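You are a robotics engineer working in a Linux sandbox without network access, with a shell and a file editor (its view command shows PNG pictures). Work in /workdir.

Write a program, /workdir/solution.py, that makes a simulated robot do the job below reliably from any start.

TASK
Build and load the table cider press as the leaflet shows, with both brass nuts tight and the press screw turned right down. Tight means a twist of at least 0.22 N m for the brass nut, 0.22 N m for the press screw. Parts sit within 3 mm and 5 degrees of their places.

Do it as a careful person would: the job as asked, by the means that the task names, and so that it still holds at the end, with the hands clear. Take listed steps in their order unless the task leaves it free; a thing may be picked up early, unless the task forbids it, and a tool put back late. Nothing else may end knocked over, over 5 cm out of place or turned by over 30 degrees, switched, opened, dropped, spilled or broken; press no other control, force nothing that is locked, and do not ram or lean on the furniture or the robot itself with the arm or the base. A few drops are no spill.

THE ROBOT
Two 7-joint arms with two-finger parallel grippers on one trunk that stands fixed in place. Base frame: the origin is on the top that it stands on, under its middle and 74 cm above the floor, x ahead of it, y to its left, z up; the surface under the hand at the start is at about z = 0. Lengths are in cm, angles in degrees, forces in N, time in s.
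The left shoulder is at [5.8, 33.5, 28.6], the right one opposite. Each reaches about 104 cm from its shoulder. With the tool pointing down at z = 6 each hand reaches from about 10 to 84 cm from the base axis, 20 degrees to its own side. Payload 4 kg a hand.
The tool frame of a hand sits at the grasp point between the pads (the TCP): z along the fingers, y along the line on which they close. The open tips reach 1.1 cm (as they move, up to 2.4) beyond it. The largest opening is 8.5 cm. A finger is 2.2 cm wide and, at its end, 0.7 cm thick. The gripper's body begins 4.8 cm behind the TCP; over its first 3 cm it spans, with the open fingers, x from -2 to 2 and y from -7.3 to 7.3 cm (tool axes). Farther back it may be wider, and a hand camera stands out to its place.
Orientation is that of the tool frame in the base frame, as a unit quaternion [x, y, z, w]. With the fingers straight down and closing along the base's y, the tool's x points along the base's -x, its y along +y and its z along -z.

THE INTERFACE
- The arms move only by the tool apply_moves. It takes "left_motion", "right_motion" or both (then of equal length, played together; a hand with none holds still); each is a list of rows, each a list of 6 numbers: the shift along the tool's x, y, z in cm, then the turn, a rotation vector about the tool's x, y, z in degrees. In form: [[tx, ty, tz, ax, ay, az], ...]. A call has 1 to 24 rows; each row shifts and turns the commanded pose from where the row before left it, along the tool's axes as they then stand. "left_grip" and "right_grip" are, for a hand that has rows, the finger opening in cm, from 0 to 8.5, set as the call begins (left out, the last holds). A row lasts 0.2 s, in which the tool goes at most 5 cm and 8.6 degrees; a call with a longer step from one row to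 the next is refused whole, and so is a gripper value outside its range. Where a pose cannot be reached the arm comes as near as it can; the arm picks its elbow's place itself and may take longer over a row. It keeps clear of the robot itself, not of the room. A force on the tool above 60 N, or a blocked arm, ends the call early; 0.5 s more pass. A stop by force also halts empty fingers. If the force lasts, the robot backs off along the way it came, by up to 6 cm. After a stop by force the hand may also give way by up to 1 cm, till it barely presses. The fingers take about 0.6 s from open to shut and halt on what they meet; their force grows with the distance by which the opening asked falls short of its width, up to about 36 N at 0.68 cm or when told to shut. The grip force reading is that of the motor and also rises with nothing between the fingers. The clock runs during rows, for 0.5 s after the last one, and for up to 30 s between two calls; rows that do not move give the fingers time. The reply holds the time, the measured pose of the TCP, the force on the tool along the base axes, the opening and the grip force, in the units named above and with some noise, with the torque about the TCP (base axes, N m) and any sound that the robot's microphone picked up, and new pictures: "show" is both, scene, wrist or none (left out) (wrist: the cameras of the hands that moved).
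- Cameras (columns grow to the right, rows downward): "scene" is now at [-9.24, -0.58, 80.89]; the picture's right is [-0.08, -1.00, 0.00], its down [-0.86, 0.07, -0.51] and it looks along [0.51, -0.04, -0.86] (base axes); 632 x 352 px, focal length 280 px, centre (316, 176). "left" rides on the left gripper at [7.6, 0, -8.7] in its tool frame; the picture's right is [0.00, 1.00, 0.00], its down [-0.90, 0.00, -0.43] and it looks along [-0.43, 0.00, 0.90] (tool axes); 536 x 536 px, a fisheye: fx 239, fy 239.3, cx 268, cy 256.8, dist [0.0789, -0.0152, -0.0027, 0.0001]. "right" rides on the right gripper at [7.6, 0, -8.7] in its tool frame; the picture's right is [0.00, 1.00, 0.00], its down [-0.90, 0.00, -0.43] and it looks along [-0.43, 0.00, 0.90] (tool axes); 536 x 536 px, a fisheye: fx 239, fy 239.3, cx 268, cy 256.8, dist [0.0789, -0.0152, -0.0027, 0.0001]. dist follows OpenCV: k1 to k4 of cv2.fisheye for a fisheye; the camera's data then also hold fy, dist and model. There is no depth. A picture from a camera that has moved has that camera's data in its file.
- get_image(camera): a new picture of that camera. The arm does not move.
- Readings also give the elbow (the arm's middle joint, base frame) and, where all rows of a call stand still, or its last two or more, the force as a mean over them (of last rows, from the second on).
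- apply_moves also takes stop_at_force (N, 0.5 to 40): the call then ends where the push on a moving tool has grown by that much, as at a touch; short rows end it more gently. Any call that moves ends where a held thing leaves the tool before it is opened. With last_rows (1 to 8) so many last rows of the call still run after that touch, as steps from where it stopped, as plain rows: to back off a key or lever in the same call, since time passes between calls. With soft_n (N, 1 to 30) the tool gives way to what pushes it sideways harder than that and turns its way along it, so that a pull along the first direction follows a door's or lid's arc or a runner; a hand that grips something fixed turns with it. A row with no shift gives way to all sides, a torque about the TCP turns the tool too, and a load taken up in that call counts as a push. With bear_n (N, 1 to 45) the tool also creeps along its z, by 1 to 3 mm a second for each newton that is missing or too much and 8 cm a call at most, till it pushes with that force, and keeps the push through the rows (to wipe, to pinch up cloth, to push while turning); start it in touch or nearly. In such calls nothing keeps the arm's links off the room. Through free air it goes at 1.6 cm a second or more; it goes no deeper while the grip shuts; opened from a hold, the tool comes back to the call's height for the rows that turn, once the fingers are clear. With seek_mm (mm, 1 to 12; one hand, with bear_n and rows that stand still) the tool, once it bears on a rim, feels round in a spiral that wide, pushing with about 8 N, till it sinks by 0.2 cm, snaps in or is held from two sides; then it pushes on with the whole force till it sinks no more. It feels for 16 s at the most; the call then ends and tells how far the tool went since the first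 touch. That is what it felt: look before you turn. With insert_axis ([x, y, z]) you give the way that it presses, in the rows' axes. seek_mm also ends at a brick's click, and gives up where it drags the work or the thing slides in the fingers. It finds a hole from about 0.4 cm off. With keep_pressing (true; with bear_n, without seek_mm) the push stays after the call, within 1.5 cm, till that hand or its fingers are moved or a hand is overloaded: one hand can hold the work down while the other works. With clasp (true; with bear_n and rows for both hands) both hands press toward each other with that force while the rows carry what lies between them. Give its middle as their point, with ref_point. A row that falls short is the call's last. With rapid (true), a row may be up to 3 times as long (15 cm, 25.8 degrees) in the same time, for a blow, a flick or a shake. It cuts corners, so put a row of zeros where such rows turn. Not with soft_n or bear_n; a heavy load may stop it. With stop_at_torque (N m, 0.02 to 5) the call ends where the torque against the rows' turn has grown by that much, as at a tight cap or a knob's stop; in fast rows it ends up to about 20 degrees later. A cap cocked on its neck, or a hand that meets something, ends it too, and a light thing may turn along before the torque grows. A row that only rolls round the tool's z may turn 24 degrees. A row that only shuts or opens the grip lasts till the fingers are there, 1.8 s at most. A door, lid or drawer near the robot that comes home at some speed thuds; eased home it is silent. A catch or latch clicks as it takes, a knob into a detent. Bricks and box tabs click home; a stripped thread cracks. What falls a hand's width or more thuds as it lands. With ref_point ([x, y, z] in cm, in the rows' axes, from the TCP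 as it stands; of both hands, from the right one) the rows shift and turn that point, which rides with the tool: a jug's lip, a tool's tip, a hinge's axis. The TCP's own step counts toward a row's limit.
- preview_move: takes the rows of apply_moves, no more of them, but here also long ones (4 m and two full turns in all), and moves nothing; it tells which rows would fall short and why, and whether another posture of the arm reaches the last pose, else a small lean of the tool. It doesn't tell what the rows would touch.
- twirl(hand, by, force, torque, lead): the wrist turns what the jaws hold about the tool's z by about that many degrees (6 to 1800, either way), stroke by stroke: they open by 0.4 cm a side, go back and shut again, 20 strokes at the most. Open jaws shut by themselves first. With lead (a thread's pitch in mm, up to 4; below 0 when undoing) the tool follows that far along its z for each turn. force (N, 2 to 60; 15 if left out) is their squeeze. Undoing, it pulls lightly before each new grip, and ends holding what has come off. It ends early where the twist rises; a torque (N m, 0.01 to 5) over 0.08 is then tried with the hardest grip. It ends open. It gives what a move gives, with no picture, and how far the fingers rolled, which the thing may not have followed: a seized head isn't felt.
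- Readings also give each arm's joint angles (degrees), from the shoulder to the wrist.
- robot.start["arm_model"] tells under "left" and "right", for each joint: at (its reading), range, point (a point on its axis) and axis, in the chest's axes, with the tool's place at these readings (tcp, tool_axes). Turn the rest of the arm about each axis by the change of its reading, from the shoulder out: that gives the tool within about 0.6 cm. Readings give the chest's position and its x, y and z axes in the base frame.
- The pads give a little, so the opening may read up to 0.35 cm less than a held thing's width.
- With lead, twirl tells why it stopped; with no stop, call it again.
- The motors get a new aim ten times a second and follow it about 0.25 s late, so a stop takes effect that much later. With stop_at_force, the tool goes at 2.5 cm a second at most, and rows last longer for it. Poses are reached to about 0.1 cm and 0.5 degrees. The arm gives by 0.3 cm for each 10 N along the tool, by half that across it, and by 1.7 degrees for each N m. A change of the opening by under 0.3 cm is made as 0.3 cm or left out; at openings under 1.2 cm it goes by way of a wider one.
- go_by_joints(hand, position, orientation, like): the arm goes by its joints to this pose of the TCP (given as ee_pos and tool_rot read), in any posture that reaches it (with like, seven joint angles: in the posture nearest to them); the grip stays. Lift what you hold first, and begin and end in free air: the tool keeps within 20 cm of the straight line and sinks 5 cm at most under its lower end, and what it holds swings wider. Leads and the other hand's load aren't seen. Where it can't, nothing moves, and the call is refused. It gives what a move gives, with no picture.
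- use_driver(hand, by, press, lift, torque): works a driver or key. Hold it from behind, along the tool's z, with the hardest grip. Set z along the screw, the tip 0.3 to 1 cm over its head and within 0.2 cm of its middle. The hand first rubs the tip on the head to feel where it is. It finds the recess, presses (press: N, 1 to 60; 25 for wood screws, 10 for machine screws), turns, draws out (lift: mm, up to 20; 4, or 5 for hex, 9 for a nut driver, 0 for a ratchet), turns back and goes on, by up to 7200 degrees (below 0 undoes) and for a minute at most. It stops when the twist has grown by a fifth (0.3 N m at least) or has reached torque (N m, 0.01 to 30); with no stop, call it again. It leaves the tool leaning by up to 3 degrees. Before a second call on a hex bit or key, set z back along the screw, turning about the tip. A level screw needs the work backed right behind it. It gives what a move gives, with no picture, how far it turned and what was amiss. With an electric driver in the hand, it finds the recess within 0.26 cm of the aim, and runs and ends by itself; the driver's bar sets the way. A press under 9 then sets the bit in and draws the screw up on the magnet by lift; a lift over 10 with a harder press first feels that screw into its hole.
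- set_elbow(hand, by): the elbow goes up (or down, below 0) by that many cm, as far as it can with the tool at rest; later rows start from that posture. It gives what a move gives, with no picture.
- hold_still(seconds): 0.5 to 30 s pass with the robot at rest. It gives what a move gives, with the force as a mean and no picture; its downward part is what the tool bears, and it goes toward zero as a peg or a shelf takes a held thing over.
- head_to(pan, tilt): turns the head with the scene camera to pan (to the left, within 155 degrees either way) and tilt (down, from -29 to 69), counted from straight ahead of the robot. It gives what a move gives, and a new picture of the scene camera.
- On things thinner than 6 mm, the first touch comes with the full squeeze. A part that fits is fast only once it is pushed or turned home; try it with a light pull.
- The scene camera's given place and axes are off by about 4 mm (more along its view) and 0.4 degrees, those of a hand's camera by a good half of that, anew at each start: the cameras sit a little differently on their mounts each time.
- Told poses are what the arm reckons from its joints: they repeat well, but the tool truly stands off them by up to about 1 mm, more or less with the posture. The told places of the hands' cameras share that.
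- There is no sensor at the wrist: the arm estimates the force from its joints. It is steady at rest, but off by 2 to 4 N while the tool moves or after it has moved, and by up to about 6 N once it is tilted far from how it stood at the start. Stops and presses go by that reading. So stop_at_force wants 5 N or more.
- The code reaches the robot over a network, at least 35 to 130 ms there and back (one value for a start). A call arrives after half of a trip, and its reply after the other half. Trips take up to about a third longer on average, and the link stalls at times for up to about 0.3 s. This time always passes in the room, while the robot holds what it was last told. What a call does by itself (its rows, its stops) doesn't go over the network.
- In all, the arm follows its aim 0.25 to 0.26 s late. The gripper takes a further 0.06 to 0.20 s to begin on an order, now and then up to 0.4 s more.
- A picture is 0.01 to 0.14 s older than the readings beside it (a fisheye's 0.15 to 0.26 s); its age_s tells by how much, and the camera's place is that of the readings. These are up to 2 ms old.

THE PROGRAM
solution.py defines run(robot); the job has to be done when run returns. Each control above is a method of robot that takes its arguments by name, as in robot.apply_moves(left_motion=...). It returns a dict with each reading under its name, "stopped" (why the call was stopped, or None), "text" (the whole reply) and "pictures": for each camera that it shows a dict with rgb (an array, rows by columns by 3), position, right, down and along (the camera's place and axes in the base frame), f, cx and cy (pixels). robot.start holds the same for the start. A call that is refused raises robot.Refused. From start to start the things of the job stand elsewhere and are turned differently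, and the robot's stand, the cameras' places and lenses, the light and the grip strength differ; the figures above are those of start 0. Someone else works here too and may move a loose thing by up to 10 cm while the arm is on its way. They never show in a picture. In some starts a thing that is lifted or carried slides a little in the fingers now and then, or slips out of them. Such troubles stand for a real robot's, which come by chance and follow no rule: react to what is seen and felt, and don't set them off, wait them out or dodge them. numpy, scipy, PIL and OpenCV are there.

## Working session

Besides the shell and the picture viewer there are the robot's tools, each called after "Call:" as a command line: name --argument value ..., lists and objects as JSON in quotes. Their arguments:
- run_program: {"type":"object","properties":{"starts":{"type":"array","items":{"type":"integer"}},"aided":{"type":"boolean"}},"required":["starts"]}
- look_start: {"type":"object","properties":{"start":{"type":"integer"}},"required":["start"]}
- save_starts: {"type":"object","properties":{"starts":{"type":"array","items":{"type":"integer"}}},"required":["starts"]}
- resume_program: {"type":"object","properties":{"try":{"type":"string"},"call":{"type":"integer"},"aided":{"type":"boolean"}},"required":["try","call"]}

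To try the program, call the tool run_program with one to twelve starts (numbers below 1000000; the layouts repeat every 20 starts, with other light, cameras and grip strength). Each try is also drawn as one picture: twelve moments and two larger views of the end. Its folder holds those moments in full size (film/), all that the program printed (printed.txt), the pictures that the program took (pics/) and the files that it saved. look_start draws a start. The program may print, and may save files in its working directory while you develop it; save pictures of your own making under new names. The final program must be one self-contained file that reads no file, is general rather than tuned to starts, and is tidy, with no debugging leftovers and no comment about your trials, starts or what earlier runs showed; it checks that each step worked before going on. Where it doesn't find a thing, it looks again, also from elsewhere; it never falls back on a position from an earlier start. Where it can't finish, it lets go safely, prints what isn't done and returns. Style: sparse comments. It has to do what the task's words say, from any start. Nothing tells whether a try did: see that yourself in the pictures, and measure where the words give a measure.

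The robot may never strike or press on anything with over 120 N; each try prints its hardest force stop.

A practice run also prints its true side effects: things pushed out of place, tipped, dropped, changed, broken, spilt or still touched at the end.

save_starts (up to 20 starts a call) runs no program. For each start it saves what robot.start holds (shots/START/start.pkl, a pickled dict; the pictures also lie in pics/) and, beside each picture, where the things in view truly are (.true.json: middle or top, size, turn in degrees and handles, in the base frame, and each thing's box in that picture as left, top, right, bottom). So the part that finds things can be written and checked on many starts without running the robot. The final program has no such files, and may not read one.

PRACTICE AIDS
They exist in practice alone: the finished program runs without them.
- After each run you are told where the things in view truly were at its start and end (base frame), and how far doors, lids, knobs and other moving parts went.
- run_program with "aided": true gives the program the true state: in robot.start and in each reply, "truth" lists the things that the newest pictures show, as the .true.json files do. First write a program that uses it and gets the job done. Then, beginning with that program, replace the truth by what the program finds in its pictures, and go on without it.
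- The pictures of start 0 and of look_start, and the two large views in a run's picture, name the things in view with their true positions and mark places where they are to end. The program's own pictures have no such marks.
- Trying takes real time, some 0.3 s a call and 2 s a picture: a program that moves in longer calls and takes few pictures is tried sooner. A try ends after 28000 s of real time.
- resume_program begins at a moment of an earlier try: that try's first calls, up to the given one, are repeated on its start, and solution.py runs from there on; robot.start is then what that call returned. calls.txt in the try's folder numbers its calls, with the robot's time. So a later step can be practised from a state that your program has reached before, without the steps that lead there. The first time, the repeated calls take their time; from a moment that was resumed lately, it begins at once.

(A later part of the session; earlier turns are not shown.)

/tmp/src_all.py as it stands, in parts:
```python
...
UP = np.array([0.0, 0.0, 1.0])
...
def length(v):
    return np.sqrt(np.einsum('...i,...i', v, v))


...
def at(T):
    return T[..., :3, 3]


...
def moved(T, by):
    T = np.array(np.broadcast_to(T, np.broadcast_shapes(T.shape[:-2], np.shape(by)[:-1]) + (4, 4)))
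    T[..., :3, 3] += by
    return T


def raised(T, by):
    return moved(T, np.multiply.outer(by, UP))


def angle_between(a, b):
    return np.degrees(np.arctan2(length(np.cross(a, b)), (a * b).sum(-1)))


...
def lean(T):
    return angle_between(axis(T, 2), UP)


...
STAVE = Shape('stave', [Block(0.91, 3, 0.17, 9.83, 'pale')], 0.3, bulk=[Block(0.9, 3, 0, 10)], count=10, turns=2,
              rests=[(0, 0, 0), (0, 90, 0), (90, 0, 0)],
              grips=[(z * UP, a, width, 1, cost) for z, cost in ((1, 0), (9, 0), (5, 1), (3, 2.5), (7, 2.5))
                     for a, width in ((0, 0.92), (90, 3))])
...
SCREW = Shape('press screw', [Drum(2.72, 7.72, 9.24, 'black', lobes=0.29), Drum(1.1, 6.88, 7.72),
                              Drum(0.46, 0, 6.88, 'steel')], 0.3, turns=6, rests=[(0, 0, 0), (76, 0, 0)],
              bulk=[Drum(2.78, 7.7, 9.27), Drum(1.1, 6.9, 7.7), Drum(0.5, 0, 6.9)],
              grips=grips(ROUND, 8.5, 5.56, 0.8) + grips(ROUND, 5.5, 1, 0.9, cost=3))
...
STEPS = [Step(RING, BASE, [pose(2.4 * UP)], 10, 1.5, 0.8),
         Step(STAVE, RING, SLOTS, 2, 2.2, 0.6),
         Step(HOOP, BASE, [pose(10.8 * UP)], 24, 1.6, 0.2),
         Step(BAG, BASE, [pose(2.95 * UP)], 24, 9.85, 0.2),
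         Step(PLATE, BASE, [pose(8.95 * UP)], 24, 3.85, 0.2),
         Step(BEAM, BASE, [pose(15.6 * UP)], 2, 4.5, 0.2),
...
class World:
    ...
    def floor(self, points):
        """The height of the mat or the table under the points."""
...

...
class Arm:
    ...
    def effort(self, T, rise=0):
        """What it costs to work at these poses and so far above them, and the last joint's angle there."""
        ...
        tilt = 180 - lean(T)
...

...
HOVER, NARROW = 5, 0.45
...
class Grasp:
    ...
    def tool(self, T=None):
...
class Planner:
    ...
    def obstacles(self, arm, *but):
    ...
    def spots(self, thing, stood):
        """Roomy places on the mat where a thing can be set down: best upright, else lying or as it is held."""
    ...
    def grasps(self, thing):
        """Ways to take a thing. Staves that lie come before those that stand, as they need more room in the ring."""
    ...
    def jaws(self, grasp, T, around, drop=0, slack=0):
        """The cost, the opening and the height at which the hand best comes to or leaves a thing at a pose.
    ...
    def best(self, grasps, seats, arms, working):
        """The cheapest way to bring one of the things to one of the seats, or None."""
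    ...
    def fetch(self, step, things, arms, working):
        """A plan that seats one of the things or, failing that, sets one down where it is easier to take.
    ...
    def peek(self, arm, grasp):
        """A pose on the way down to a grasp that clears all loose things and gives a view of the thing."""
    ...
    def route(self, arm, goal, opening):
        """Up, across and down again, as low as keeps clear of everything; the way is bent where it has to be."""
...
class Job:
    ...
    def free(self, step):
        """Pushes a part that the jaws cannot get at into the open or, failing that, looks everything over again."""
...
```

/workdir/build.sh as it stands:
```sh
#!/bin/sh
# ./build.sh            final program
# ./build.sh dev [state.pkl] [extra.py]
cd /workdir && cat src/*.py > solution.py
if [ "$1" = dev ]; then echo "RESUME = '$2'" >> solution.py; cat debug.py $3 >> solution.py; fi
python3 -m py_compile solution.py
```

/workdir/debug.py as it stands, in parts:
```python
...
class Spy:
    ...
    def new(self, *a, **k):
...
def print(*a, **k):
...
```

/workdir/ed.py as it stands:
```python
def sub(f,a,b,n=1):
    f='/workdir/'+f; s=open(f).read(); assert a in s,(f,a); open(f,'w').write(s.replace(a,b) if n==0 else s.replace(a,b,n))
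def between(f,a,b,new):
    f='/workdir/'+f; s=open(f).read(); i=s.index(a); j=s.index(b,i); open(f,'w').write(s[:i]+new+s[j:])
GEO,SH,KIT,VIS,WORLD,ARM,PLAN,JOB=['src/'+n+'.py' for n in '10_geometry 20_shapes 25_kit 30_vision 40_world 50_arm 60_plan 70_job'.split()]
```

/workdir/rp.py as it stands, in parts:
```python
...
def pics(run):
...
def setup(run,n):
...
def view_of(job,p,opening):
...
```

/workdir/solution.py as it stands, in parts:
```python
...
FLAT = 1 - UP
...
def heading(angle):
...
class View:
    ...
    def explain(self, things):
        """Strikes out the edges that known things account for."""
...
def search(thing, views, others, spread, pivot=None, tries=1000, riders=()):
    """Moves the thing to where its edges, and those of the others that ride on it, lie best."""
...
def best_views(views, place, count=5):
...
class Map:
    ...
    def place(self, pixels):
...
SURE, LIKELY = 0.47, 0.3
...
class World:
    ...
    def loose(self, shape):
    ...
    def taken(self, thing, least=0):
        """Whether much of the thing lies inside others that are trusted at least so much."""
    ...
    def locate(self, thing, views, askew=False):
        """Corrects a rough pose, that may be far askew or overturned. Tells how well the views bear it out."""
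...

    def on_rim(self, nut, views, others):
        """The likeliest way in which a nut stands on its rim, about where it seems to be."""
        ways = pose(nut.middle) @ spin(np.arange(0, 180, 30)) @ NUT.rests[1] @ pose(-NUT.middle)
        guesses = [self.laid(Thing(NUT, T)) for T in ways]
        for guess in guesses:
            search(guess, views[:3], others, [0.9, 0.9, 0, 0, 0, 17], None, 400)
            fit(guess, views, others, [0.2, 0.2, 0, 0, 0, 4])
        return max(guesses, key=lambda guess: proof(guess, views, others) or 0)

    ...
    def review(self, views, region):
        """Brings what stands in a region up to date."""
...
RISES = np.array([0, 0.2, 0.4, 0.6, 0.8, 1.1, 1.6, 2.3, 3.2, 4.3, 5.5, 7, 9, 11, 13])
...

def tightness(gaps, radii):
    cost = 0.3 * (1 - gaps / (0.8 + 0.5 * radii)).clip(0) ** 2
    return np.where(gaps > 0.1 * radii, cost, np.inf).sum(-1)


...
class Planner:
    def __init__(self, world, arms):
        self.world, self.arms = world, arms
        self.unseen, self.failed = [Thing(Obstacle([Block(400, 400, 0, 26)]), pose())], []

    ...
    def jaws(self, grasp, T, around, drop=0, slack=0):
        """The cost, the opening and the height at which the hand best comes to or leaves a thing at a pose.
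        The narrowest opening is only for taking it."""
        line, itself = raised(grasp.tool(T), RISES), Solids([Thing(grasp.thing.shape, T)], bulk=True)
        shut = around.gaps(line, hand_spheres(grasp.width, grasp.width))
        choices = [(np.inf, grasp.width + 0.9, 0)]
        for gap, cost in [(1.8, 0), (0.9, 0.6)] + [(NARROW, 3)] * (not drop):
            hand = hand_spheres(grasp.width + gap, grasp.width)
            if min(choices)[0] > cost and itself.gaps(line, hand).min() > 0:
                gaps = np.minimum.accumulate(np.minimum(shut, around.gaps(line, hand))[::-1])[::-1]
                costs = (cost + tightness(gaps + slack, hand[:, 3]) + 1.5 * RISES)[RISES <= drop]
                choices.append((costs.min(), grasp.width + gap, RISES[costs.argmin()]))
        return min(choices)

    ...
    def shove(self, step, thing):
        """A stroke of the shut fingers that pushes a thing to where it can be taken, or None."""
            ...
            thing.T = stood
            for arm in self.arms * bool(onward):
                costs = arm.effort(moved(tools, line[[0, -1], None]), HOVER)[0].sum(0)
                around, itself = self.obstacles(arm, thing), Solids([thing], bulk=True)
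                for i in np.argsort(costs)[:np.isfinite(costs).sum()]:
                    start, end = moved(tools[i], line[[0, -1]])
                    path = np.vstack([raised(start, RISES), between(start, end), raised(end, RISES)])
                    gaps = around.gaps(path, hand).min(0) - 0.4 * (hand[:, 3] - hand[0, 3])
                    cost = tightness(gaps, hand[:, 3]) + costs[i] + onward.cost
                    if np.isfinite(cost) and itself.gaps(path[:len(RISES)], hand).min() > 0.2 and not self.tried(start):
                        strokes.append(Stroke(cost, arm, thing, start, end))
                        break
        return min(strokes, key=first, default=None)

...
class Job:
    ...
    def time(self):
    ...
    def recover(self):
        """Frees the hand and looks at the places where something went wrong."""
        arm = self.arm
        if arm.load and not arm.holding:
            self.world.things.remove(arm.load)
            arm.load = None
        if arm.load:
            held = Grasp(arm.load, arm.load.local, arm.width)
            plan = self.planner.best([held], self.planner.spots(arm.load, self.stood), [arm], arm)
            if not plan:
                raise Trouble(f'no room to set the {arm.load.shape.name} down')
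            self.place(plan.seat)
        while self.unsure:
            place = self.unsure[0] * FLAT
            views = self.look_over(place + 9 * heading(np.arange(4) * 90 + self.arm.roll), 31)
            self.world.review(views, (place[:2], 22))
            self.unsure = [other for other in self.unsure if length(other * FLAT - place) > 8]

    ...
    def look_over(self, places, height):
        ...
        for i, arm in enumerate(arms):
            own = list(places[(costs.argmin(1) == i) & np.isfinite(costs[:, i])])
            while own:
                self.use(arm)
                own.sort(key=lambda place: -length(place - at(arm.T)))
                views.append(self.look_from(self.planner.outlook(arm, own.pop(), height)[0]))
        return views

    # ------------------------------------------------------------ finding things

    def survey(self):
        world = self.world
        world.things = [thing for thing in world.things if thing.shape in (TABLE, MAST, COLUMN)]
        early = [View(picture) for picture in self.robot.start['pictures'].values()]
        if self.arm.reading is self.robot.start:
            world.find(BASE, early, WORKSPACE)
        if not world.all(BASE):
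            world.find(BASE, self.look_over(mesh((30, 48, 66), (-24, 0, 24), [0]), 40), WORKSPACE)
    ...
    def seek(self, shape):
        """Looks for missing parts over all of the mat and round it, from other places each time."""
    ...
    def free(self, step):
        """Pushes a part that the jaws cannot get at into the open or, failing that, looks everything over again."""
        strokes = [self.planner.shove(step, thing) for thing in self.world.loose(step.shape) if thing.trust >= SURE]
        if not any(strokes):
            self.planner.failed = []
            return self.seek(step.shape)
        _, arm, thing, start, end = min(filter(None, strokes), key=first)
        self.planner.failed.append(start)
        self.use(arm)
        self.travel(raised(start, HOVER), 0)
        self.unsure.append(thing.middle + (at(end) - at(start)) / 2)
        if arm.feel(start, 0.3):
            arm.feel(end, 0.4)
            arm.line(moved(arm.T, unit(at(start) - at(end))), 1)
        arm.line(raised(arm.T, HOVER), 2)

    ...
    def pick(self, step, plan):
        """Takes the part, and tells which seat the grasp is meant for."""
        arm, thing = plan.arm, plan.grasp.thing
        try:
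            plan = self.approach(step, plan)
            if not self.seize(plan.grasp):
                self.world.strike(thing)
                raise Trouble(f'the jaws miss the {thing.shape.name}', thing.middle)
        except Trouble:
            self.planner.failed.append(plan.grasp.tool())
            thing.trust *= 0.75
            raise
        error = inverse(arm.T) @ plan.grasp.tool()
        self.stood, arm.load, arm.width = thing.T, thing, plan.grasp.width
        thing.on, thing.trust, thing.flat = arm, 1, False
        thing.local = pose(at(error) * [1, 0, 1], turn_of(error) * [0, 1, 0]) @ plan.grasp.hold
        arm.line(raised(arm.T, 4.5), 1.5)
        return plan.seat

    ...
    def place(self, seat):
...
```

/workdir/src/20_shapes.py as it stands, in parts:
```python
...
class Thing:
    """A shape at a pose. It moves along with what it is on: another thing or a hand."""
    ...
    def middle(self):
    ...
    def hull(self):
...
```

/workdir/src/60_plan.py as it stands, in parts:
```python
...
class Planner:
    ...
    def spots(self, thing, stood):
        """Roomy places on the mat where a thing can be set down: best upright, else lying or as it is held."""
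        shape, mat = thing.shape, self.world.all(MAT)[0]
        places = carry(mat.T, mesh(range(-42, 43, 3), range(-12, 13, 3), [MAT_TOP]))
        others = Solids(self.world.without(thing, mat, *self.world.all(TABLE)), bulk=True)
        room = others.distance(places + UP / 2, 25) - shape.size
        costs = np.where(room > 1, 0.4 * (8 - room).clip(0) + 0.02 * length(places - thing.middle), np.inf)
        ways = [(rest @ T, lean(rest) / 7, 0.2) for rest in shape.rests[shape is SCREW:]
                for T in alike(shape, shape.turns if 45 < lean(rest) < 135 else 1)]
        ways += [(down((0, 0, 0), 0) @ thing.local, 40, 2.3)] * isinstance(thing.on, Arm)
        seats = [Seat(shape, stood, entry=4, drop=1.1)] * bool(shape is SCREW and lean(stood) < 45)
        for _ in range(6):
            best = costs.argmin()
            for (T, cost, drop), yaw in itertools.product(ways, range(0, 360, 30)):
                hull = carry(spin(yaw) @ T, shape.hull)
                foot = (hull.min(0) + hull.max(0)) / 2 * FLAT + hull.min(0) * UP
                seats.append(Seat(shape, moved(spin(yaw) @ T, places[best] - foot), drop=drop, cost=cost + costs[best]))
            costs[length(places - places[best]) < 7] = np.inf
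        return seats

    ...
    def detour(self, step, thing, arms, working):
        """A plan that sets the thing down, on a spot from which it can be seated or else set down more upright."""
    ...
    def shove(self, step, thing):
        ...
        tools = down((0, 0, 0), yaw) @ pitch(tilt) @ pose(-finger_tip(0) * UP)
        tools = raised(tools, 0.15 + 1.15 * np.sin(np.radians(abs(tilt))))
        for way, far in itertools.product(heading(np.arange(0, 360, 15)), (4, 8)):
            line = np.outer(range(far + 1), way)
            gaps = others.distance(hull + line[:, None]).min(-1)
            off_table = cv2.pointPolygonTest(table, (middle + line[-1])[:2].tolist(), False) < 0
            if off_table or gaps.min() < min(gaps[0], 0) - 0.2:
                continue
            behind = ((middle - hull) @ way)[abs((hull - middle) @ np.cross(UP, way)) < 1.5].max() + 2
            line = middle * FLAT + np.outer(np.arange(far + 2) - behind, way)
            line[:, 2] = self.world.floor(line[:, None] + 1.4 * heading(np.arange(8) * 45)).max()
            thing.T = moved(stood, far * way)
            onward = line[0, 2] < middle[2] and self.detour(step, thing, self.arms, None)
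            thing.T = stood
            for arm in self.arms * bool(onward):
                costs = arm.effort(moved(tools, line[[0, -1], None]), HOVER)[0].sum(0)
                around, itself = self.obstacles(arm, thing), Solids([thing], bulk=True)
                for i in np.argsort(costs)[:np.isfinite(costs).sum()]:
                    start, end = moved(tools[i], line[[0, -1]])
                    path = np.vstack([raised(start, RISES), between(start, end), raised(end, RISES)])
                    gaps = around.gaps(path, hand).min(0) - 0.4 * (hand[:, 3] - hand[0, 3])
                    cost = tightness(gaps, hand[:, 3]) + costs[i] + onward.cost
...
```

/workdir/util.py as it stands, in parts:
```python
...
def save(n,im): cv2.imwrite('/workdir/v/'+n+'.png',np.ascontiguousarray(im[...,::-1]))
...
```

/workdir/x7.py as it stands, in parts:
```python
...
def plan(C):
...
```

```bash
cd /workdir; export OMP_NUM_THREADS=1; cat > p29.py <<'E'
from ed import *
sub(PLAN,'''def tightness(gaps, radii):
    cost = 0.3 * (1 - gaps / (0.8 + 0.5 * radii)).clip(0) ** 2
    return np.where(gaps > 0.1 * radii, cost, np.inf).sum(-1)
''','''def tightness(gaps, radii, leeway):
    """What it costs to pass things so closely; the margin round the hand may fall short by the leeway."""
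    cost, lack = 0.3 * (1 - gaps / (0.8 + 0.5 * radii)).clip(0) ** 2, (0.1 * radii - gaps).max(-1)
    return np.where(lack < leeway, cost.sum(-1) + 30 * lack.clip(0), np.inf)
''')
sub(PLAN,'''        self.world, self.arms = world, arms
''','''        self.world, self.arms, self.leeway = world, arms, 0
''')
sub(PLAN,'''        The narrowest opening is only for taking it."""''','''        The narrowest opening and the leeway are only for taking it."""''')
sub(PLAN,'''                costs = (cost + tightness(gaps + slack, hand[:, 3]) + 1.5 * RISES)[RISES <= drop]
''','''                costs = cost + tightness(gaps + slack, hand[:, 3], self.leeway * (not drop)) + 1.5 * RISES
                costs = costs[RISES <= drop]
''')
sub(PLAN,'''cost = tightness(gaps, hand[:, 3]) + costs[i] + onward.cost''','''cost = tightness(gaps, hand[:, 3], self.leeway / 2) + costs[i] + onward.cost''')
sub(WORLD,'''    def on_rim(self, nut, views, others):''','''    def examine(self, thing, views):
        """Measures a thing anew, however it may be propped up."""
        guess, views = Thing(thing.shape, thing.T), best_views(views, thing.middle)
        self.things.remove(thing)
        sure = [other for other in self.things if other.trust >= SURE]
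        for view in views:
            view.explain(sure)
        search(guess, views, sure, [1.2, 1.2, 2, 30, 30, 15], None, 4000)
        better = self.locate(guess, views, askew=True) > thing.trust and not self.taken(guess, SURE)
        self.things.append(guess if better else thing)

    def on_rim(self, nut, views, others):''')
sub(JOB,'''        """Pushes a part that the jaws cannot get at into the open or, failing that, looks everything over again."""
        strokes = [self.planner.shove(step, thing) for thing in self.world.loose(step.shape) if thing.trust >= SURE]
        if not any(strokes):
            self.planner.failed = []
            return self.seek(step.shape)
        _, arm, thing, start, end = min(filter(None, strokes), key=first)
        self.planner.failed.append(start)
''','''        """Measures the parts that the jaws cannot get at anew, and makes do with a little less room each time.
        From the second time on it also pushes one into the open or, failing that, looks everything over again."""
        world, planner, again = self.world, self.planner, self.planner.leeway > 0
        planner.leeway = min(planner.leeway + 0.15, 0.45)
        for thing in world.loose(step.shape):
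            if thing.trust < SURE or not thing.flat:
                world.examine(thing, self.look_round(thing.middle))
        if not again:
            return
        strokes = [planner.shove(step, thing) for thing in world.loose(step.shape) if thing.trust >= SURE]
        if any(strokes):
            self.push(*min(filter(None, strokes), key=first)[1:])
        else:
            planner.failed = []
            self.seek(step.shape)

    def push(self, arm, thing, start, end):
        self.planner.failed.append(start)
''')
sub(JOB,'''            views = self.look_over(place + 9 * heading(np.arange(4) * 90 + self.arm.roll), 31)
            self.world.review(views, (place[:2], 22))
''','''            self.world.review(self.look_round(place), (place[:2], 22))
''')
sub(JOB,'''    # ------------------------------------------------------------ finding things
''','''    def look_round(self, place):
        return self.look_over(place * FLAT + 9 * heading(np.arange(4) * 90 + self.arm.roll), 31)

    # ------------------------------------------------------------ finding things
''')
sub(JOB,'''        self.stood, arm.load, arm.width = thing.T, thing, plan.grasp.width
''','''        self.stood, arm.load, arm.width, self.planner.leeway = thing.T, thing, plan.grasp.width, 0
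''')
E
python3 p29.py; grep -n "tightness" src/*; ./build.sh; grep -c "dev only" solution.py; grep -n "def unstate" -A22 debug.py; cat dev.py | head -20; grep -n "class Thing" -A14 src/20_shapes.py
```

```text
src/60_plan.py:32:def tightness(gaps, radii, leeway):
src/60_plan.py:111:                costs = cost + tightness(gaps + slack, hand[:, 3], self.leeway * (not drop)) + 1.5 * RISES
src/60_plan.py:205:                    cost = tightness(gaps, hand[:, 3], self.leeway / 2) + costs[i] + onward.cost
0
17:def unstate(job, S):
18-    W = job.world; W.things = []
19-    for n, T, fl, tr, on in S['things']:
20-        if isinstance(n, str): sh = NAMES.get(n) or OBST[n]
21-        else: sh = Obstacle([Block(.1, .1, -1, 0)]); sh.bulk = n
22-        W.things.append(Thing(sh, T, fl, tr))
23-    A = {a.side: a for a in job.arms}
24-    for t, row in zip(W.things, S['things']):
25-        if isinstance(row[4], str): t.on = A[row[4]]; t.on.load = t; t.on.width = S['width']
26-        elif row[4] is not None: t.on = W.things[row[4]]
27-    for a, m in zip(job.arms, S['mounts']): a.mount[:] = m
28-    job.arm = A[S['arm']]; job.stood = S['stood']; job.tight = [W.things[i] for i in S['tight']]; job.planner.unseen = []; W.leaflet = S.get('leaflet', W.leaflet)
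29-def true_near(thing):
30-    tr = Dev.truth
31-    if not tr: return ''
32-    if isinstance(tr, dict): tr = tr.get('things') or [t for v in tr.values() for t in (v['things'] if isinstance(v, dict) else v)]
33-    c = [t for t in tr if thing.shape.name.split()[-1] in t['name']]
34-    if not c: return ''
35-    t = min(c, key=lambda t: length(thing.middle - t['centre']))
36-    return f"err {(thing.middle - t['centre']).round(2)} lean {float(lean(thing.T)):.1f}/{t.get('tilt')}"
37-class Spy:
38-    def __init__(s, r): s.r = r; s.start = r.start; s.Refused = r.Refused
39-    def __getattr__(s, name):
import glob,pickle,time,os
src=''.join(open(f).read() for f in sorted(glob.glob('/workdir/src/*.py')))
exec(compile(src,'/tmp/src_all.py','exec')); open('/tmp/src_all.py','w').write(src)
from util import load,save,grid
np.set_printoptions(precision=2,suppress=True,linewidth=200)
def survey(k):
    S=load(glob.glob(f'/workdir/runs/0*_start{k}/survey.pkl')[0]); M={'left':np.zeros(6),'right':np.zeros(6)}
    V=[View(v[1],M[v[0]],v[2],v[3]) for v in S['views']]; T=S['start']['truth']
    w=[t for t in T if t['name']=='washer'][0]['centre']
    return S,V,M,T,np.array([w[0]+17.68,w[1]-41.68,1.2])
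def overlay(view,things,k=3,crop=None,mask=False):
    im=view.rgb.copy()
    if mask: im[view.clear==0]+=(0,0,70)
    im=cv2.resize(im.clip(0,255).astype('u1'),None,fx=k,fy=k,interpolation=cv2.INTER_CUBIC); so=Solids(things)
    for t in things:
        if not hasattr(t.shape,'edges') or t.shape is MAT: continue
        for u in view.open_edges(t,so)[1]: cv2.circle(im,(int(round((u[0]+.5)*k-.5)),int(round((u[1]+.5)*k-.5))),1,(0,255,0),-1)
    if crop is not None:
        c=(view.project(np.array(crop[0],float))*k).astype(int); h=crop[1]//2; im=np.pad(im,((2000,2000),(2000,2000),(0,0)))[c[1]-h+2000:c[1]+h+2000,c[0]-h+2000:c[0]+h+2000]
    return im
119:class Thing:
120-    """A shape at a pose. It moves along with what it is on: another thing or a hand."""
121-
122-    def __init__(self, shape, T, flat=False, trust=1, on=None):
123-        self.shape, self.local, self.flat, self.trust, self.on = shape, T, flat, trust, on
124-
125-    @property
126-    def T(self):
127-        return self.on.T @ self.local if self.on else self.local
128-
129-    @T.setter
130-    def T(self, T):
131-        self.local = inverse(self.on.T) @ T if self.on else T
132-
133-    def attach(self, on):
```

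```bash
cd /workdir; export OMP_NUM_THREADS=1; cat > w6.py <<'E'
from rp import *
import sys
run='028_start'+sys.argv[1]
job=setup(run,999); W=job.world; P=job.planner; step=STEPS[1]
Q=pics(run)[-200:]
def look_round(place):
    c=[p for p in Q if angle_between(place-np.array(p['position']),np.array(p['along']))<35]
    c.sort(key=lambda p: length(place-np.array(p['position'])))
    return [view_of(job,p,8.5) for p in c[:4]]
job.look_round=look_round
job.seek=lambda s: print('  seek')
job.push=lambda *a: print('  push',a[0].side,at(a[2]),at(a[3]))
for i in range(3):
    t=time.time(); job.free(step)
    s=max(W.loose(STAVE),key=trust)
    p=P.fetch(step,W.loose(STAVE),job.arms,job.arm)
    print(P.leeway,s.middle,round(s.trust,2),'plan',p and (round(p.cost,1),p.arm.side,at(p.grasp.tool()),round(180-float(lean(p.grasp.tool()))),P.jaws(p.grasp,s.T,P.obstacles(p.arm,s)),p.seat.middle,round(float(lean(p.seat.T))),bool(p.seat.on)),round(time.time()-t,1))
    if p:
        print('   peek',P.peek(p.arm,p.grasp) is not None)
        try: print('   route',len(P.route(p.arm,raised(p.grasp.tool(),HOVER),3.45)))
        except Trouble as e: print('   ',e)
E
(python3 w6.py 129 > /tmp/a129.txt 2>&1 &) ; python3 w6.py 139 > /tmp/a139.txt 2>&1; sleep 1; cat /tmp/a129.txt /tmp/a139.txt
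```

```text
0.15 [10.33  2.1   1.65] 0.69 plan (np.float64(15.5), 'left', array([11.19, -2.81,  2.63]), 45, (np.float64(6.0956904709994415), 3.9, np.float64(0.0)), array([ 61.18, -27.81,   6.2 ]), 180, False) 1.9
   peek True
   route 33
  push right [7.59 8.84 4.06] [12.09  1.05  4.06]
0.3 [10.33  2.1   1.65] 0.69 plan (np.float64(15.5), 'left', array([11.19, -2.81,  2.63]), 45, (np.float64(6.0956904709994415), 3.9, np.float64(0.0)), array([ 61.18, -27.81,   6.2 ]), 180, False) 11.5
   peek True
   route 33
  push right [7.59 8.84 4.06] [12.09  1.05  4.06]
0.44999999999999996 [10.33  2.1   1.65] 0.69 plan (np.float64(15.5), 'left', array([11.19, -2.81,  2.63]), 45, (np.float64(6.0956904709994415), 3.9, np.float64(0.0)), array([ 61.18, -27.81,   6.2 ]), 180, False) 11.6
   peek True
   route 33
0.15 [60.35  3.8   3.9 ] 0.58 plan None 2.8
  seek
0.3 [60.33  3.79  3.89] 0.66 plan (np.float64(31.9), 'right', array([63.31,  0.85,  3.99]), 24, (np.float64(13.908634227630284), 3.45, np.float64(0.0)), array([ 63.81, -20.6 ,   1.65]), 90, False) 17.9
   peek True
   route 34
  seek
0.44999999999999996 [60.33  3.79  3.89] 0.66 plan (np.float64(31.9), 'right', array([63.31,  0.85,  3.99]), 24, (np.float64(13.908634227630284), 3.45, np.float64(0.0)), array([ 63.81, -20.6 ,   1.65]), 90, False) 18.8
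   peek True
   route 34
```

```bash
cd /workdir; export OMP_NUM_THREADS=1; cat > p30.py <<'E'
from ed import *
sub(JOB,'''            if thing.trust < SURE or not thing.flat:
                world.examine''','''            if thing.trust < SURE + 0.1:
                world.examine''')
E
python3 p30.py; ./build.sh; (NUT=1 python3 mock.py 21 q > /tmp/m1.txt 2>&1 &) ; NUT=1 python3 mock.py 29 q > /tmp/m2.txt 2>&1; sleep 3; tail -n 6 /tmp/m1.txt /tmp/m2.txt; python3 w6.py 129; 
python3 - <<'E'
from PIL import Image
import glob
ims=[]
for k in (123,124,125,127,128,130,131,138,146,158):
    im=Image.open(sorted(glob.glob(f'/workdir/runs/028_start{k}/film/*.png'))[-1]).convert('RGB'); ims.append(im)
print(ims[0].size)
w,h=480,int(480*ims[0].size[1]/ims[0].size[0])
M=Image.new('RGB',(w*4,h*3))
for i,im in enumerate(ims): M.paste(im.resize((w,h)),(i%4*w,i//4*h))
M.save('/workdir/v/ends028.png')
E
```

```text
==> /tmp/m1.txt <==
21
   draggable ['l0.1/0', None, 'l0.2/0', 'l0.0/0', 'l0.4/0', 'l0.5/0', 'l0.8/0', 'l0.2/0', 'l0.3/0', None]
   s nut l c20.8 w3.35 tilt 45>45 SPOT t5.1 [42.  7. 20.]
   s nut r c20.9 w3.35 tilt 45>45 SPOT t0.6 [38. 29.  2.]
   sim 788 cpu 27 calls 443

==> /tmp/m2.txt <==
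   stave l c5.3 w3 tilt 36>54 SPOT t0.4 [ 63. -26.   2.]
   draggable ['r0.3/0', 'r0.1/0', 'r1.1/0', None, 'r0.1/0', 'r0.3/0', 'r0.0/0', None, 'r0.1/0', 'r0.9/0']
   s nut r c20.4 w3.35 tilt 36>54 SPOT t1.6 [35. -0. 20.]
   s nut r c21.5 w3.35 tilt 36>54 SPOT t1.2 [32. 18.  2.]
   screw r c16.5 w1 tilt 1>2 SPOT t0.8 [42. 22.  3.]
   sim 892 cpu 40 calls 505
0.15 [10.27  1.99  1.29] 0.61 plan None 0.6
  push right [9.3  9.35 4.06] [10.59  4.52  4.06]
0.3 [10.27  1.99  1.29] 0.61 plan (np.float64(19.3), 'left', array([11.16, -2.9 ,  2.67]), 45, (np.float64(9.707746924554824), 3.9, np.float64(0.0)), array([ 61.18, -27.81,   6.2 ]), 180, False) 7.7
   peek True
   route 38
  push right [9.3  9.35 4.06] [10.59  4.52  4.06]
0.44999999999999996 [10.27  1.99  1.29] 0.61 plan (np.float64(19.3), 'left', array([11.16, -2.9 ,  2.67]), 45, (np.float64(9.707746924554824), 3.9, np.float64(0.0)), array([ 61.18, -27.81,   6.2 ]), 180, False) 7.9
   peek True
   route 38
(640, 400)
```

View /workdir/v/ends028.png

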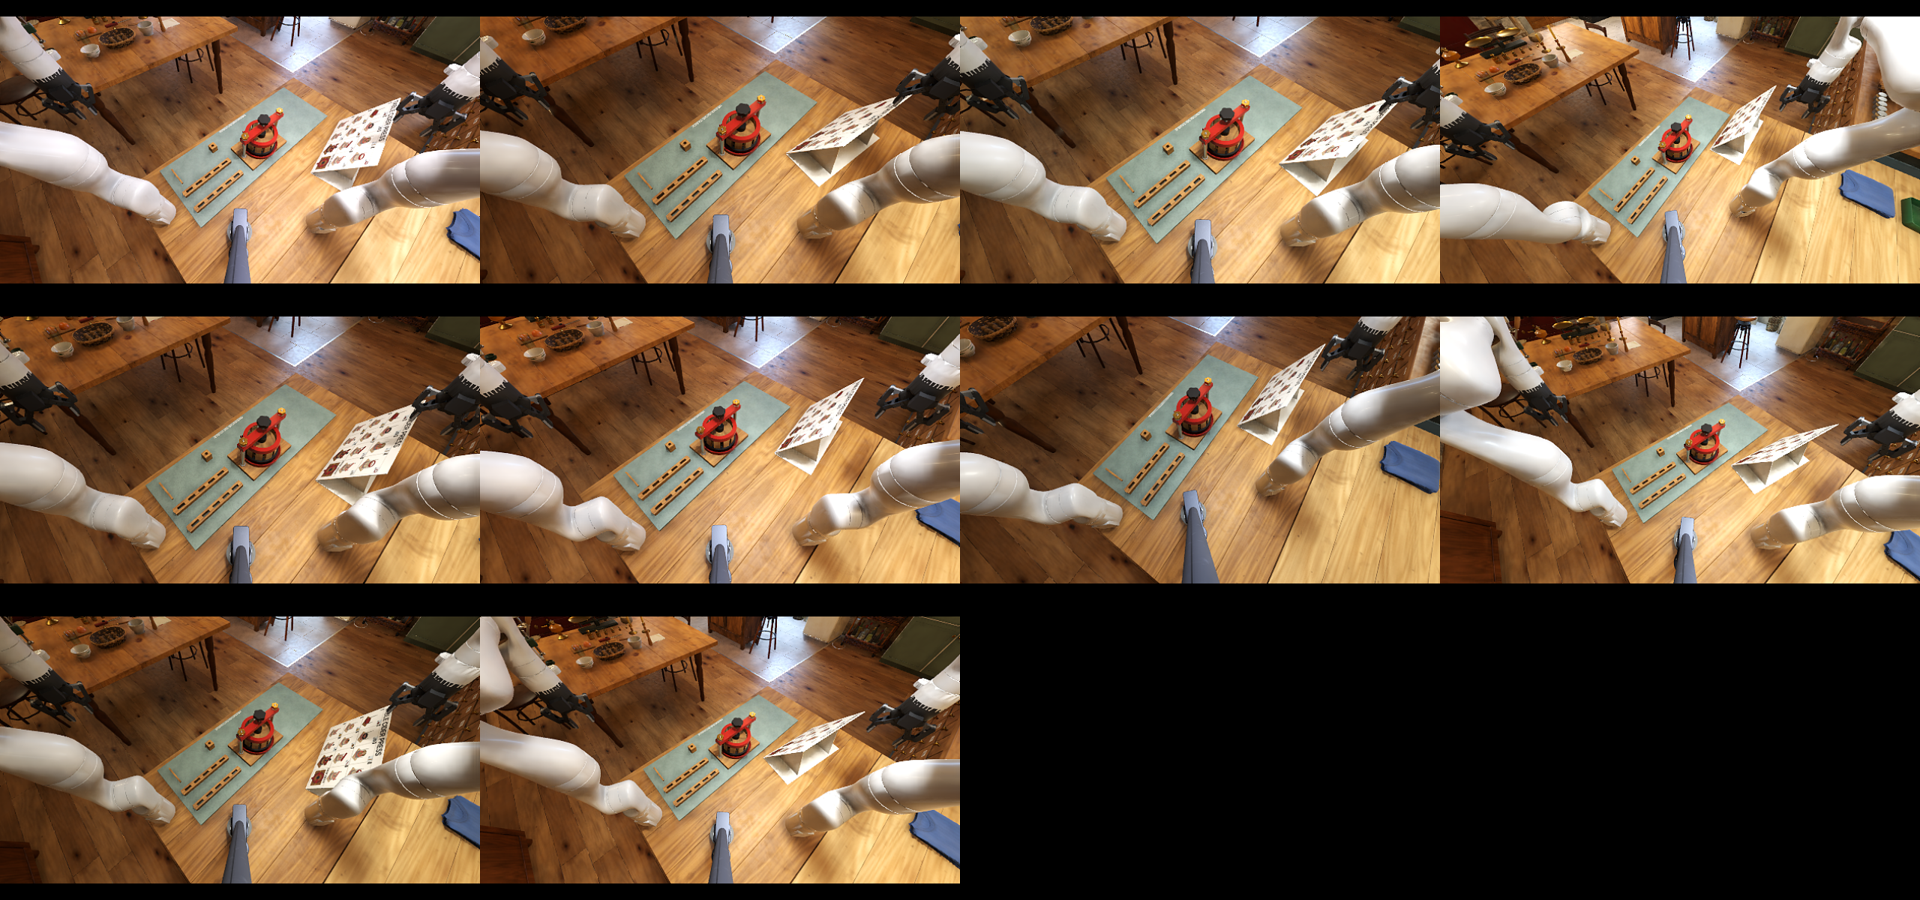

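```bash
cd /workdir; export OMP_NUM_THREADS=1; cat > w7.py <<'E'
from rp import *
job=setup('028_start129',999); W=job.world; P=job.planner; step=STEPS[1]
s=max(W.loose(STAVE),key=trust)
for T0 in (s.T.copy(), raised(s.T,-0.19)):
  s.T=T0
  for lee in (0.15,0.3,0.45):
    P.leeway=lee
    for g in P.grasps(s):
        T=g.tool()
        for arm in job.arms:
            e=arm.effort(T,HOVER)[0]
            if np.isfinite(e):
                around=P.obstacles(arm,s); j=P.jaws(g,s.T,around)
                if np.isfinite(j[0]):
                    b=P.best([g],P.spots(s,s.T),[arm],arm)
                    print(lee,arm.side,at(T),round(180-float(lean(T))),j,b and round(b.cost,1))
    p=P.fetch(step,[s],job.arms,job.arm); print(lee,'plan',p and (p.cost,round(180-float(lean(p.grasp.tool())))))
E
python3 w7.py
```

```text
0.15 left [11.13 -2.74  2.77] 36 (np.float64(6.890702522335639), 3.9, np.float64(0.0)) None
0.15 plan None
0.3 left [11.13 -2.74  2.77] 36 (np.float64(6.890702522335639), 3.9, np.float64(0.0)) None
0.3 left [11.16 -2.9   2.67] 45 (np.float64(9.707746924554824), 3.9, np.float64(0.0)) 18.3
0.3 plan (np.float64(19.33988981276452), 45)
0.45 left [11.13 -2.74  2.77] 36 (np.float64(6.890702522335639), 3.9, np.float64(0.0)) None
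0.45 left [11.16 -2.9   2.67] 45 (np.float64(9.707746924554824), 3.9, np.float64(0.0)) 18.3
0.45 plan (np.float64(19.33988981276452), 45)
0.15 left [11.13 -2.74  2.77] 36 (np.float64(6.949059044524116), 3.9, np.float64(0.0)) 28.3
0.15 plan (np.float64(29.282900116760665), 36)
0.3 left [11.13 -2.74  2.77] 36 (np.float64(6.949059044524116), 3.9, np.float64(0.0)) 28.3
0.3 left [11.16 -2.9   2.67] 45 (np.float64(9.778079816479925), 3.9, np.float64(0.0)) 18.4
0.3 plan (np.float64(19.411534857617056), 45)
0.45 left [11.13 -2.74  2.77] 36 (np.float64(6.949059044524116), 3.9, np.float64(0.0)) 28.3
0.45 left [11.16 -2.9   2.67] 45 (np.float64(9.778079816479925), 3.9, np.float64(0.0)) 18.4
0.45 plan (np.float64(19.411534857617056), 45)
```

```bash
cd /workdir; export OMP_NUM_THREADS=1; cat > p31.py <<'E'
from ed import *
sub(PLAN,'''        ways = [(rest @ T, lean(rest) / 7, 0.2) for rest in shape.rests[shape is SCREW:]''','''        ways = [(rest @ T, lean(rest) / 7, 0.2 + 2.2 * self.leeway) for rest in shape.rests[shape is SCREW:]''')
E
python3 p31.py; ./build.sh; (python3 w6.py 129 > /tmp/a129.txt 2>&1 &) ; python3 w6.py 139 > /tmp/a139.txt 2>&1; sleep 1; cat /tmp/a129.txt /tmp/a139.txt
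```

```text
0.15 [10.27  1.99  1.29] 0.61 plan (np.float64(29.5), 'left', array([11.13, -2.74,  2.77]), 36, (np.float64(6.890702522335639), 3.9, np.float64(0.0)), array([ 61.18, -27.81,   1.65]), 90, False) 0.5
   peek True
   route 38
  push right [9.3  9.35 4.06] [10.59  4.52  4.06]
0.3 [10.27  1.99  1.29] 0.61 plan (np.float64(19.3), 'left', array([11.16, -2.9 ,  2.67]), 45, (np.float64(9.707746924554824), 3.9, np.float64(0.0)), array([ 61.18, -27.81,   6.2 ]), 180, False) 6.8
   peek True
   route 38
  push right [9.3  9.35 4.06] [10.59  4.52  4.06]
0.44999999999999996 [10.27  1.99  1.29] 0.61 plan (np.float64(19.3), 'left', array([11.16, -2.9 ,  2.67]), 45, (np.float64(9.707746924554824), 3.9, np.float64(0.0)), array([ 61.18, -27.81,   6.2 ]), 180, False) 6.5
   peek True
   route 38
0.15 [60.35  3.8   3.9 ] 0.58 plan None 3.1
  seek
0.3 [60.35  3.8   3.9 ] 0.58 plan (np.float64(30.9), 'right', array([63.24,  1.17,  4.09]), 13, (np.float64(12.890119332679618), 3.45, np.float64(0.0)), array([ 63.81, -20.6 ,   1.65]), 90, False) 16.0
   peek True
   route 33
  seek
0.44999999999999996 [60.35  3.8   3.9 ] 0.58 plan (np.float64(30.9), 'right', array([63.24,  1.17,  4.09]), 13, (np.float64(12.890119332679618), 3.45, np.float64(0.0)), array([ 63.81, -20.6 ,   1.65]), 90, False) 15.4
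   peek True
   route 33
```

```bash
cd /workdir; export OMP_NUM_THREADS=1; cp src/60_plan.py /tmp/plan_before.py; cat > p32.py <<'E'
from ed import *
sub(PLAN,'''            behind = ((middle - hull) @ way)[abs((hull - middle) @ np.cross(UP, way)) < 1.5].max() + 2
            line = middle * FLAT + np.outer(np.arange(far + 2) - behind, way)
            line[:, 2] = self.world.floor(line[:, None] + 1.4 * heading(np.arange(8) * 45)).max()
            thing.T = moved(stood, far * way)
            onward = line[0, 2] < middle[2] and self.detour(step, thing, self.arms, None)
''','''            behind = np.where(abs((hull - middle) @ np.cross(UP, way)) < 1.5, (middle - hull) @ way, 0)
            rear = hull[behind > behind.max() - 0.6, 2]
            line = middle * FLAT + np.outer(np.arange(far + 2) - behind.max() - 2, way)
            line[:, 2] = max(rear.min(), self.world.floor(line[:, None] + 1.4 * heading(np.arange(8) * 45)).max())
            thing.T = moved(stood, far * way)
            onward = line[0, 2] < rear.max() - 0.3 and self.detour(step, thing, self.arms, None)
''')
E
python3 p32.py; (python3 w6.py 129 > /tmp/a129.txt 2>&1 &) ; python3 w6.py 139 > /tmp/a139.txt 2>&1; sleep 1; cat /tmp/a129.txt /tmp/a139.txt; cat t118.py | head -20; grep -n "hull" src/20_shapes.py
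```

```text
0.15 [10.27  1.99  1.29] 0.61 plan (np.float64(29.5), 'left', array([11.13, -2.74,  2.77]), 36, (np.float64(6.890702522335639), 3.9, np.float64(0.0)), array([ 61.18, -27.81,   1.65]), 90, False) 0.5
   peek True
   route 38
  push right [7.53 8.74 4.07] [10.03  4.41  4.07]
0.3 [10.27  1.99  1.29] 0.61 plan (np.float64(19.3), 'left', array([11.16, -2.9 ,  2.67]), 45, (np.float64(9.707746924554824), 3.9, np.float64(0.0)), array([ 61.18, -27.81,   6.2 ]), 180, False) 5.7
   peek True
   route 38
  push right [7.53 8.74 4.07] [10.03  4.41  4.07]
0.44999999999999996 [10.27  1.99  1.29] 0.61 plan (np.float64(19.3), 'left', array([11.16, -2.9 ,  2.67]), 45, (np.float64(9.707746924554824), 3.9, np.float64(0.0)), array([ 61.18, -27.81,   6.2 ]), 180, False) 5.7
   peek True
   route 38
0.15 [60.35  3.8   3.9 ] 0.58 plan None 3.3
  push left [55.83  9.02  8.35] [62.19  2.66  8.35]
0.3 [60.35  3.8   3.9 ] 0.58 plan (np.float64(30.9), 'right', array([63.24,  1.17,  4.09]), 13, (np.float64(12.890119332679618), 3.45, np.float64(0.0)), array([ 63.81, -20.6 ,   1.65]), 90, False) 16.2
   peek True
   route 33
  push left [55.83  9.02  8.35] [62.19  2.66  8.35]
0.44999999999999996 [60.35  3.8   3.9 ] 0.58 plan (np.float64(30.9), 'right', array([63.24,  1.17,  4.09]), 13, (np.float64(12.890119332679618), 3.45, np.float64(0.0)), array([ 63.81, -20.6 ,   1.65]), 90, False) 15.2
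   peek True
   route 33
from rp import *
job=setup('024_start118',236); W=job.world; P=job.planner; step=STEPS[1]
s=W.loose(STAVE)[0]; print(s.middle,s.trust,bearing(axis(s.T,2)),[(r.middle,bearing(axis(r.T,0))) for r in W.all(RACK)])
for g in P.grasps(s):
    T=g.tool()
    for arm in job.arms:
        e=arm.effort(T,HOVER)[0]
        if np.isfinite(e):
            around=P.obstacles(arm,s); line=raised(T,RISES); out=[]
            for gap in (0,.45,.9):
                h=hand_spheres(g.width+gap,g.width); G=around.gaps(line,h).min(0); k=(G-.1*h[:,3]).argmin(); out.append((gap,round(float(G[k]),2),h[k].round(1).tolist()))
            if out[0][1]>-.3: print(arm.side,at(T).round(1),round(180-float(lean(T))),round(float(bearing(axis(T,0)))),g.width,round(float(e),1),P.jaws(g,s.T,around)[0],out)
t=time.time(); print(P.shove(step,s),time.time()-t)
t=time.time(); p=P.fetch(step,[s],job.arms,job.arm); print(p.cost,p.arm.side,at(p.grasp.tool()),180-lean(p.grasp.tool()),p.seat.middle,lean(p.seat.T),time.time()-t)
100:        self.hull = skin(bulk or solids)
101:        self.middle = (self.hull.min(0) + self.hull.max(0)) / 2
102:        self.size = length(self.hull - self.middle).max()
141:    def hull(self):
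142:        return carry(self.T, self.shape.hull)
```

```bash
cd /workdir; export OMP_NUM_THREADS=1; ./build.sh; (NUT=1 python3 mock.py 24 q > /tmp/m1.txt 2>&1 &) ; NUT=1 python3 mock.py 29 q > /tmp/m2.txt 2>&1; sleep 3; tail -n 4 /tmp/m1.txt /tmp/m2.txt; python3 t118.py | tail -2 | cut -c1-200; diff old/solution028.py solution.py; grep -c "dev only" solution.py; awk 'length>120' solution.py | wc -l; python3 -m pyflakes solution.py 2>&1 | head; python3 -c "import solution"
```

```text
==> /tmp/m1.txt <==
   draggable [None, 'r0.3/0', 'r0.2/0', 'r0.1/0', 'r0.9/0', None, 'r0.2/0', 'r0.8/0', 'r0.4/0', 'r0.1/0']
   s nut r c20.1 w3.35 tilt 36>54 SPOT t1.6 [ 50. -16.  20.]
   s nut r c20.6 w3.35 tilt 36>54 SPOT t1.0 [28. 27.  2.]
   sim 784 cpu 29 calls 445

==> /tmp/m2.txt <==
   s nut r c20.4 w3.35 tilt 36>54 SPOT t1.8 [35. -0. 20.]
   s nut r c21.5 w3.35 tilt 36>54 SPOT t1.3 [32. 18.  2.]
   screw r c16.5 w1 tilt 1>2 SPOT t0.8 [42. 22.  3.]
   sim 892 cpu 43 calls 505
None 28.61992335319519
13.320928037646475 left [13.17 26.59  3.94] 36.0 [ 62.6  -26.55   6.2 ] 180.0 0.752922773361206
856a857,867
>     def examine(self, thing, views):
>         """Measures a thing anew, however it may be propped up."""
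>         guess, views = Thing(thing.shape, thing.T), best_views(views, thing.middle)
>         self.things.remove(thing)
>         sure = [other for other in self.things if other.trust >= SURE]
>         for view in views:
>             view.explain(sure)
>         search(guess, views, sure, [1.2, 1.2, 2, 30, 30, 15], None, 4000)
>         better = self.locate(guess, views, askew=True) > thing.trust and not self.taken(guess, SURE)
>         self.things.append(guess if better else thing)
> 
1214,1216c1225,1228
< def tightness(gaps, radii):
<     cost = 0.3 * (1 - gaps / (0.8 + 0.5 * radii)).clip(0) ** 2
<     return np.where(gaps > 0.1 * radii, cost, np.inf).sum(-1)
---
> def tightness(gaps, radii, leeway):
>     """What it costs to pass things so closely; the margin round the hand may fall short by the leeway."""
>     cost, lack = 0.3 * (1 - gaps / (0.8 + 0.5 * radii)).clip(0) ** 2, (0.1 * radii - gaps).max(-1)
>     return np.where(lack < leeway, cost.sum(-1) + 30 * lack.clip(0), np.inf)
1225c1237
<         self.world, self.arms = world, arms
---
>         self.world, self.arms, self.leeway = world, arms, 0
1252c1264
<         ways = [(rest @ T, lean(rest) / 7, 0.2) for rest in shape.rests[shape is SCREW:]
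---
>         ways = [(rest @ T, lean(rest) / 7, 0.2 + 2.2 * self.leeway) for rest in shape.rests[shape is SCREW:]
1284c1296
<         The narrowest opening is only for taking it."""
---
>         The narrowest opening and the leeway are only for taking it."""
1292c1304,1305
<                 costs = (cost + tightness(gaps + slack, hand[:, 3]) + 1.5 * RISES)[RISES <= drop]
---
>                 costs = cost + tightness(gaps + slack, hand[:, 3], self.leeway * (not drop)) + 1.5 * RISES
>                 costs = costs[RISES <= drop]
1372,1374c1385,1388
<             behind = ((middle - hull) @ way)[abs((hull - middle) @ np.cross(UP, way)) < 1.5].max() + 2
<             line = middle * FLAT + np.outer(np.arange(far + 2) - behind, way)
<             line[:, 2] = self.world.floor(line[:, None] + 1.4 * heading(np.arange(8) * 45)).max()
---
>             behind = np.where(abs((hull - middle) @ np.cross(UP, way)) < 1.5, (middle - hull) @ way, 0)
>             rear = hull[behind > behind.max() - 0.6, 2]
>             line = middle * FLAT + np.outer(np.arange(far + 2) - behind.max() - 2, way)
>             line[:, 2] = max(rear.min(), self.world.floor(line[:, None] + 1.4 * heading(np.arange(8) * 45)).max())
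1376c1390
<             onward = line[0, 2] < middle[2] and self.detour(step, thing, self.arms, None)
---
>             onward = line[0, 2] < rear.max() - 0.3 and self.detour(step, thing, self.arms, None)
1385c1399
<                     cost = tightness(gaps, hand[:, 3]) + costs[i] + onward.cost
---
>                     cost = tightness(gaps, hand[:, 3], self.leeway / 2) + costs[i] + onward.cost
1513,1514c1527
<             views = self.look_over(place + 9 * heading(np.arange(4) * 90 + self.arm.roll), 31)
<             self.world.review(views, (place[:2], 22))
---
>             self.world.review(self.look_round(place), (place[:2], 22))
1574a1588,1590
>     def look_round(self, place):
>         return self.look_over(place * FLAT + 9 * heading(np.arange(4) * 90 + self.arm.roll), 31)
> 
1661,1666c1677,1693
<         """Pushes a part that the jaws cannot get at into the open or, failing that, looks everything over again."""
<         strokes = [self.planner.shove(step, thing) for thing in self.world.loose(step.shape) if thing.trust >= SURE]
<         if not any(strokes):
<             self.planner.failed = []
<             return self.seek(step.shape)
<         _, arm, thing, start, end = min(filter(None, strokes), key=first)
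---
>         """Measures the parts that the jaws cannot get at anew, and makes do with a little less room each time.
>         From the second time on it also pushes one into the open or, failing that, looks everything over again."""
>         world, planner, again = self.world, self.planner, self.planner.leeway > 0
>         planner.leeway = min(planner.leeway + 0.15, 0.45)
>         for thing in world.loose(step.shape):
>             if thing.trust < SURE + 0.1:
>                 world.examine(thing, self.look_round(thing.middle))
>         if not again:
>             return
>         strokes = [planner.shove(step, thing) for thing in world.loose(step.shape) if thing.trust >= SURE]
>         if any(strokes):
>             self.push(*min(filter(None, strokes), key=first)[1:])
>         else:
>             planner.failed = []
>             self.seek(step.shape)
> 
>     def push(self, arm, thing, start, end):
1726c1753
<         self.stood, arm.load, arm.width = thing.T, thing, plan.grasp.width
---
>         self.stood, arm.load, arm.width, self.planner.leeway = thing.T, thing, plan.grasp.width, 0
0
0
python3.13: No module named pyflakes
```

```bash
cd /workdir; cp solution.py old/solution029.py; rm -rf old/src029; cp -r src old/src029
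```

```text
(no output)
```

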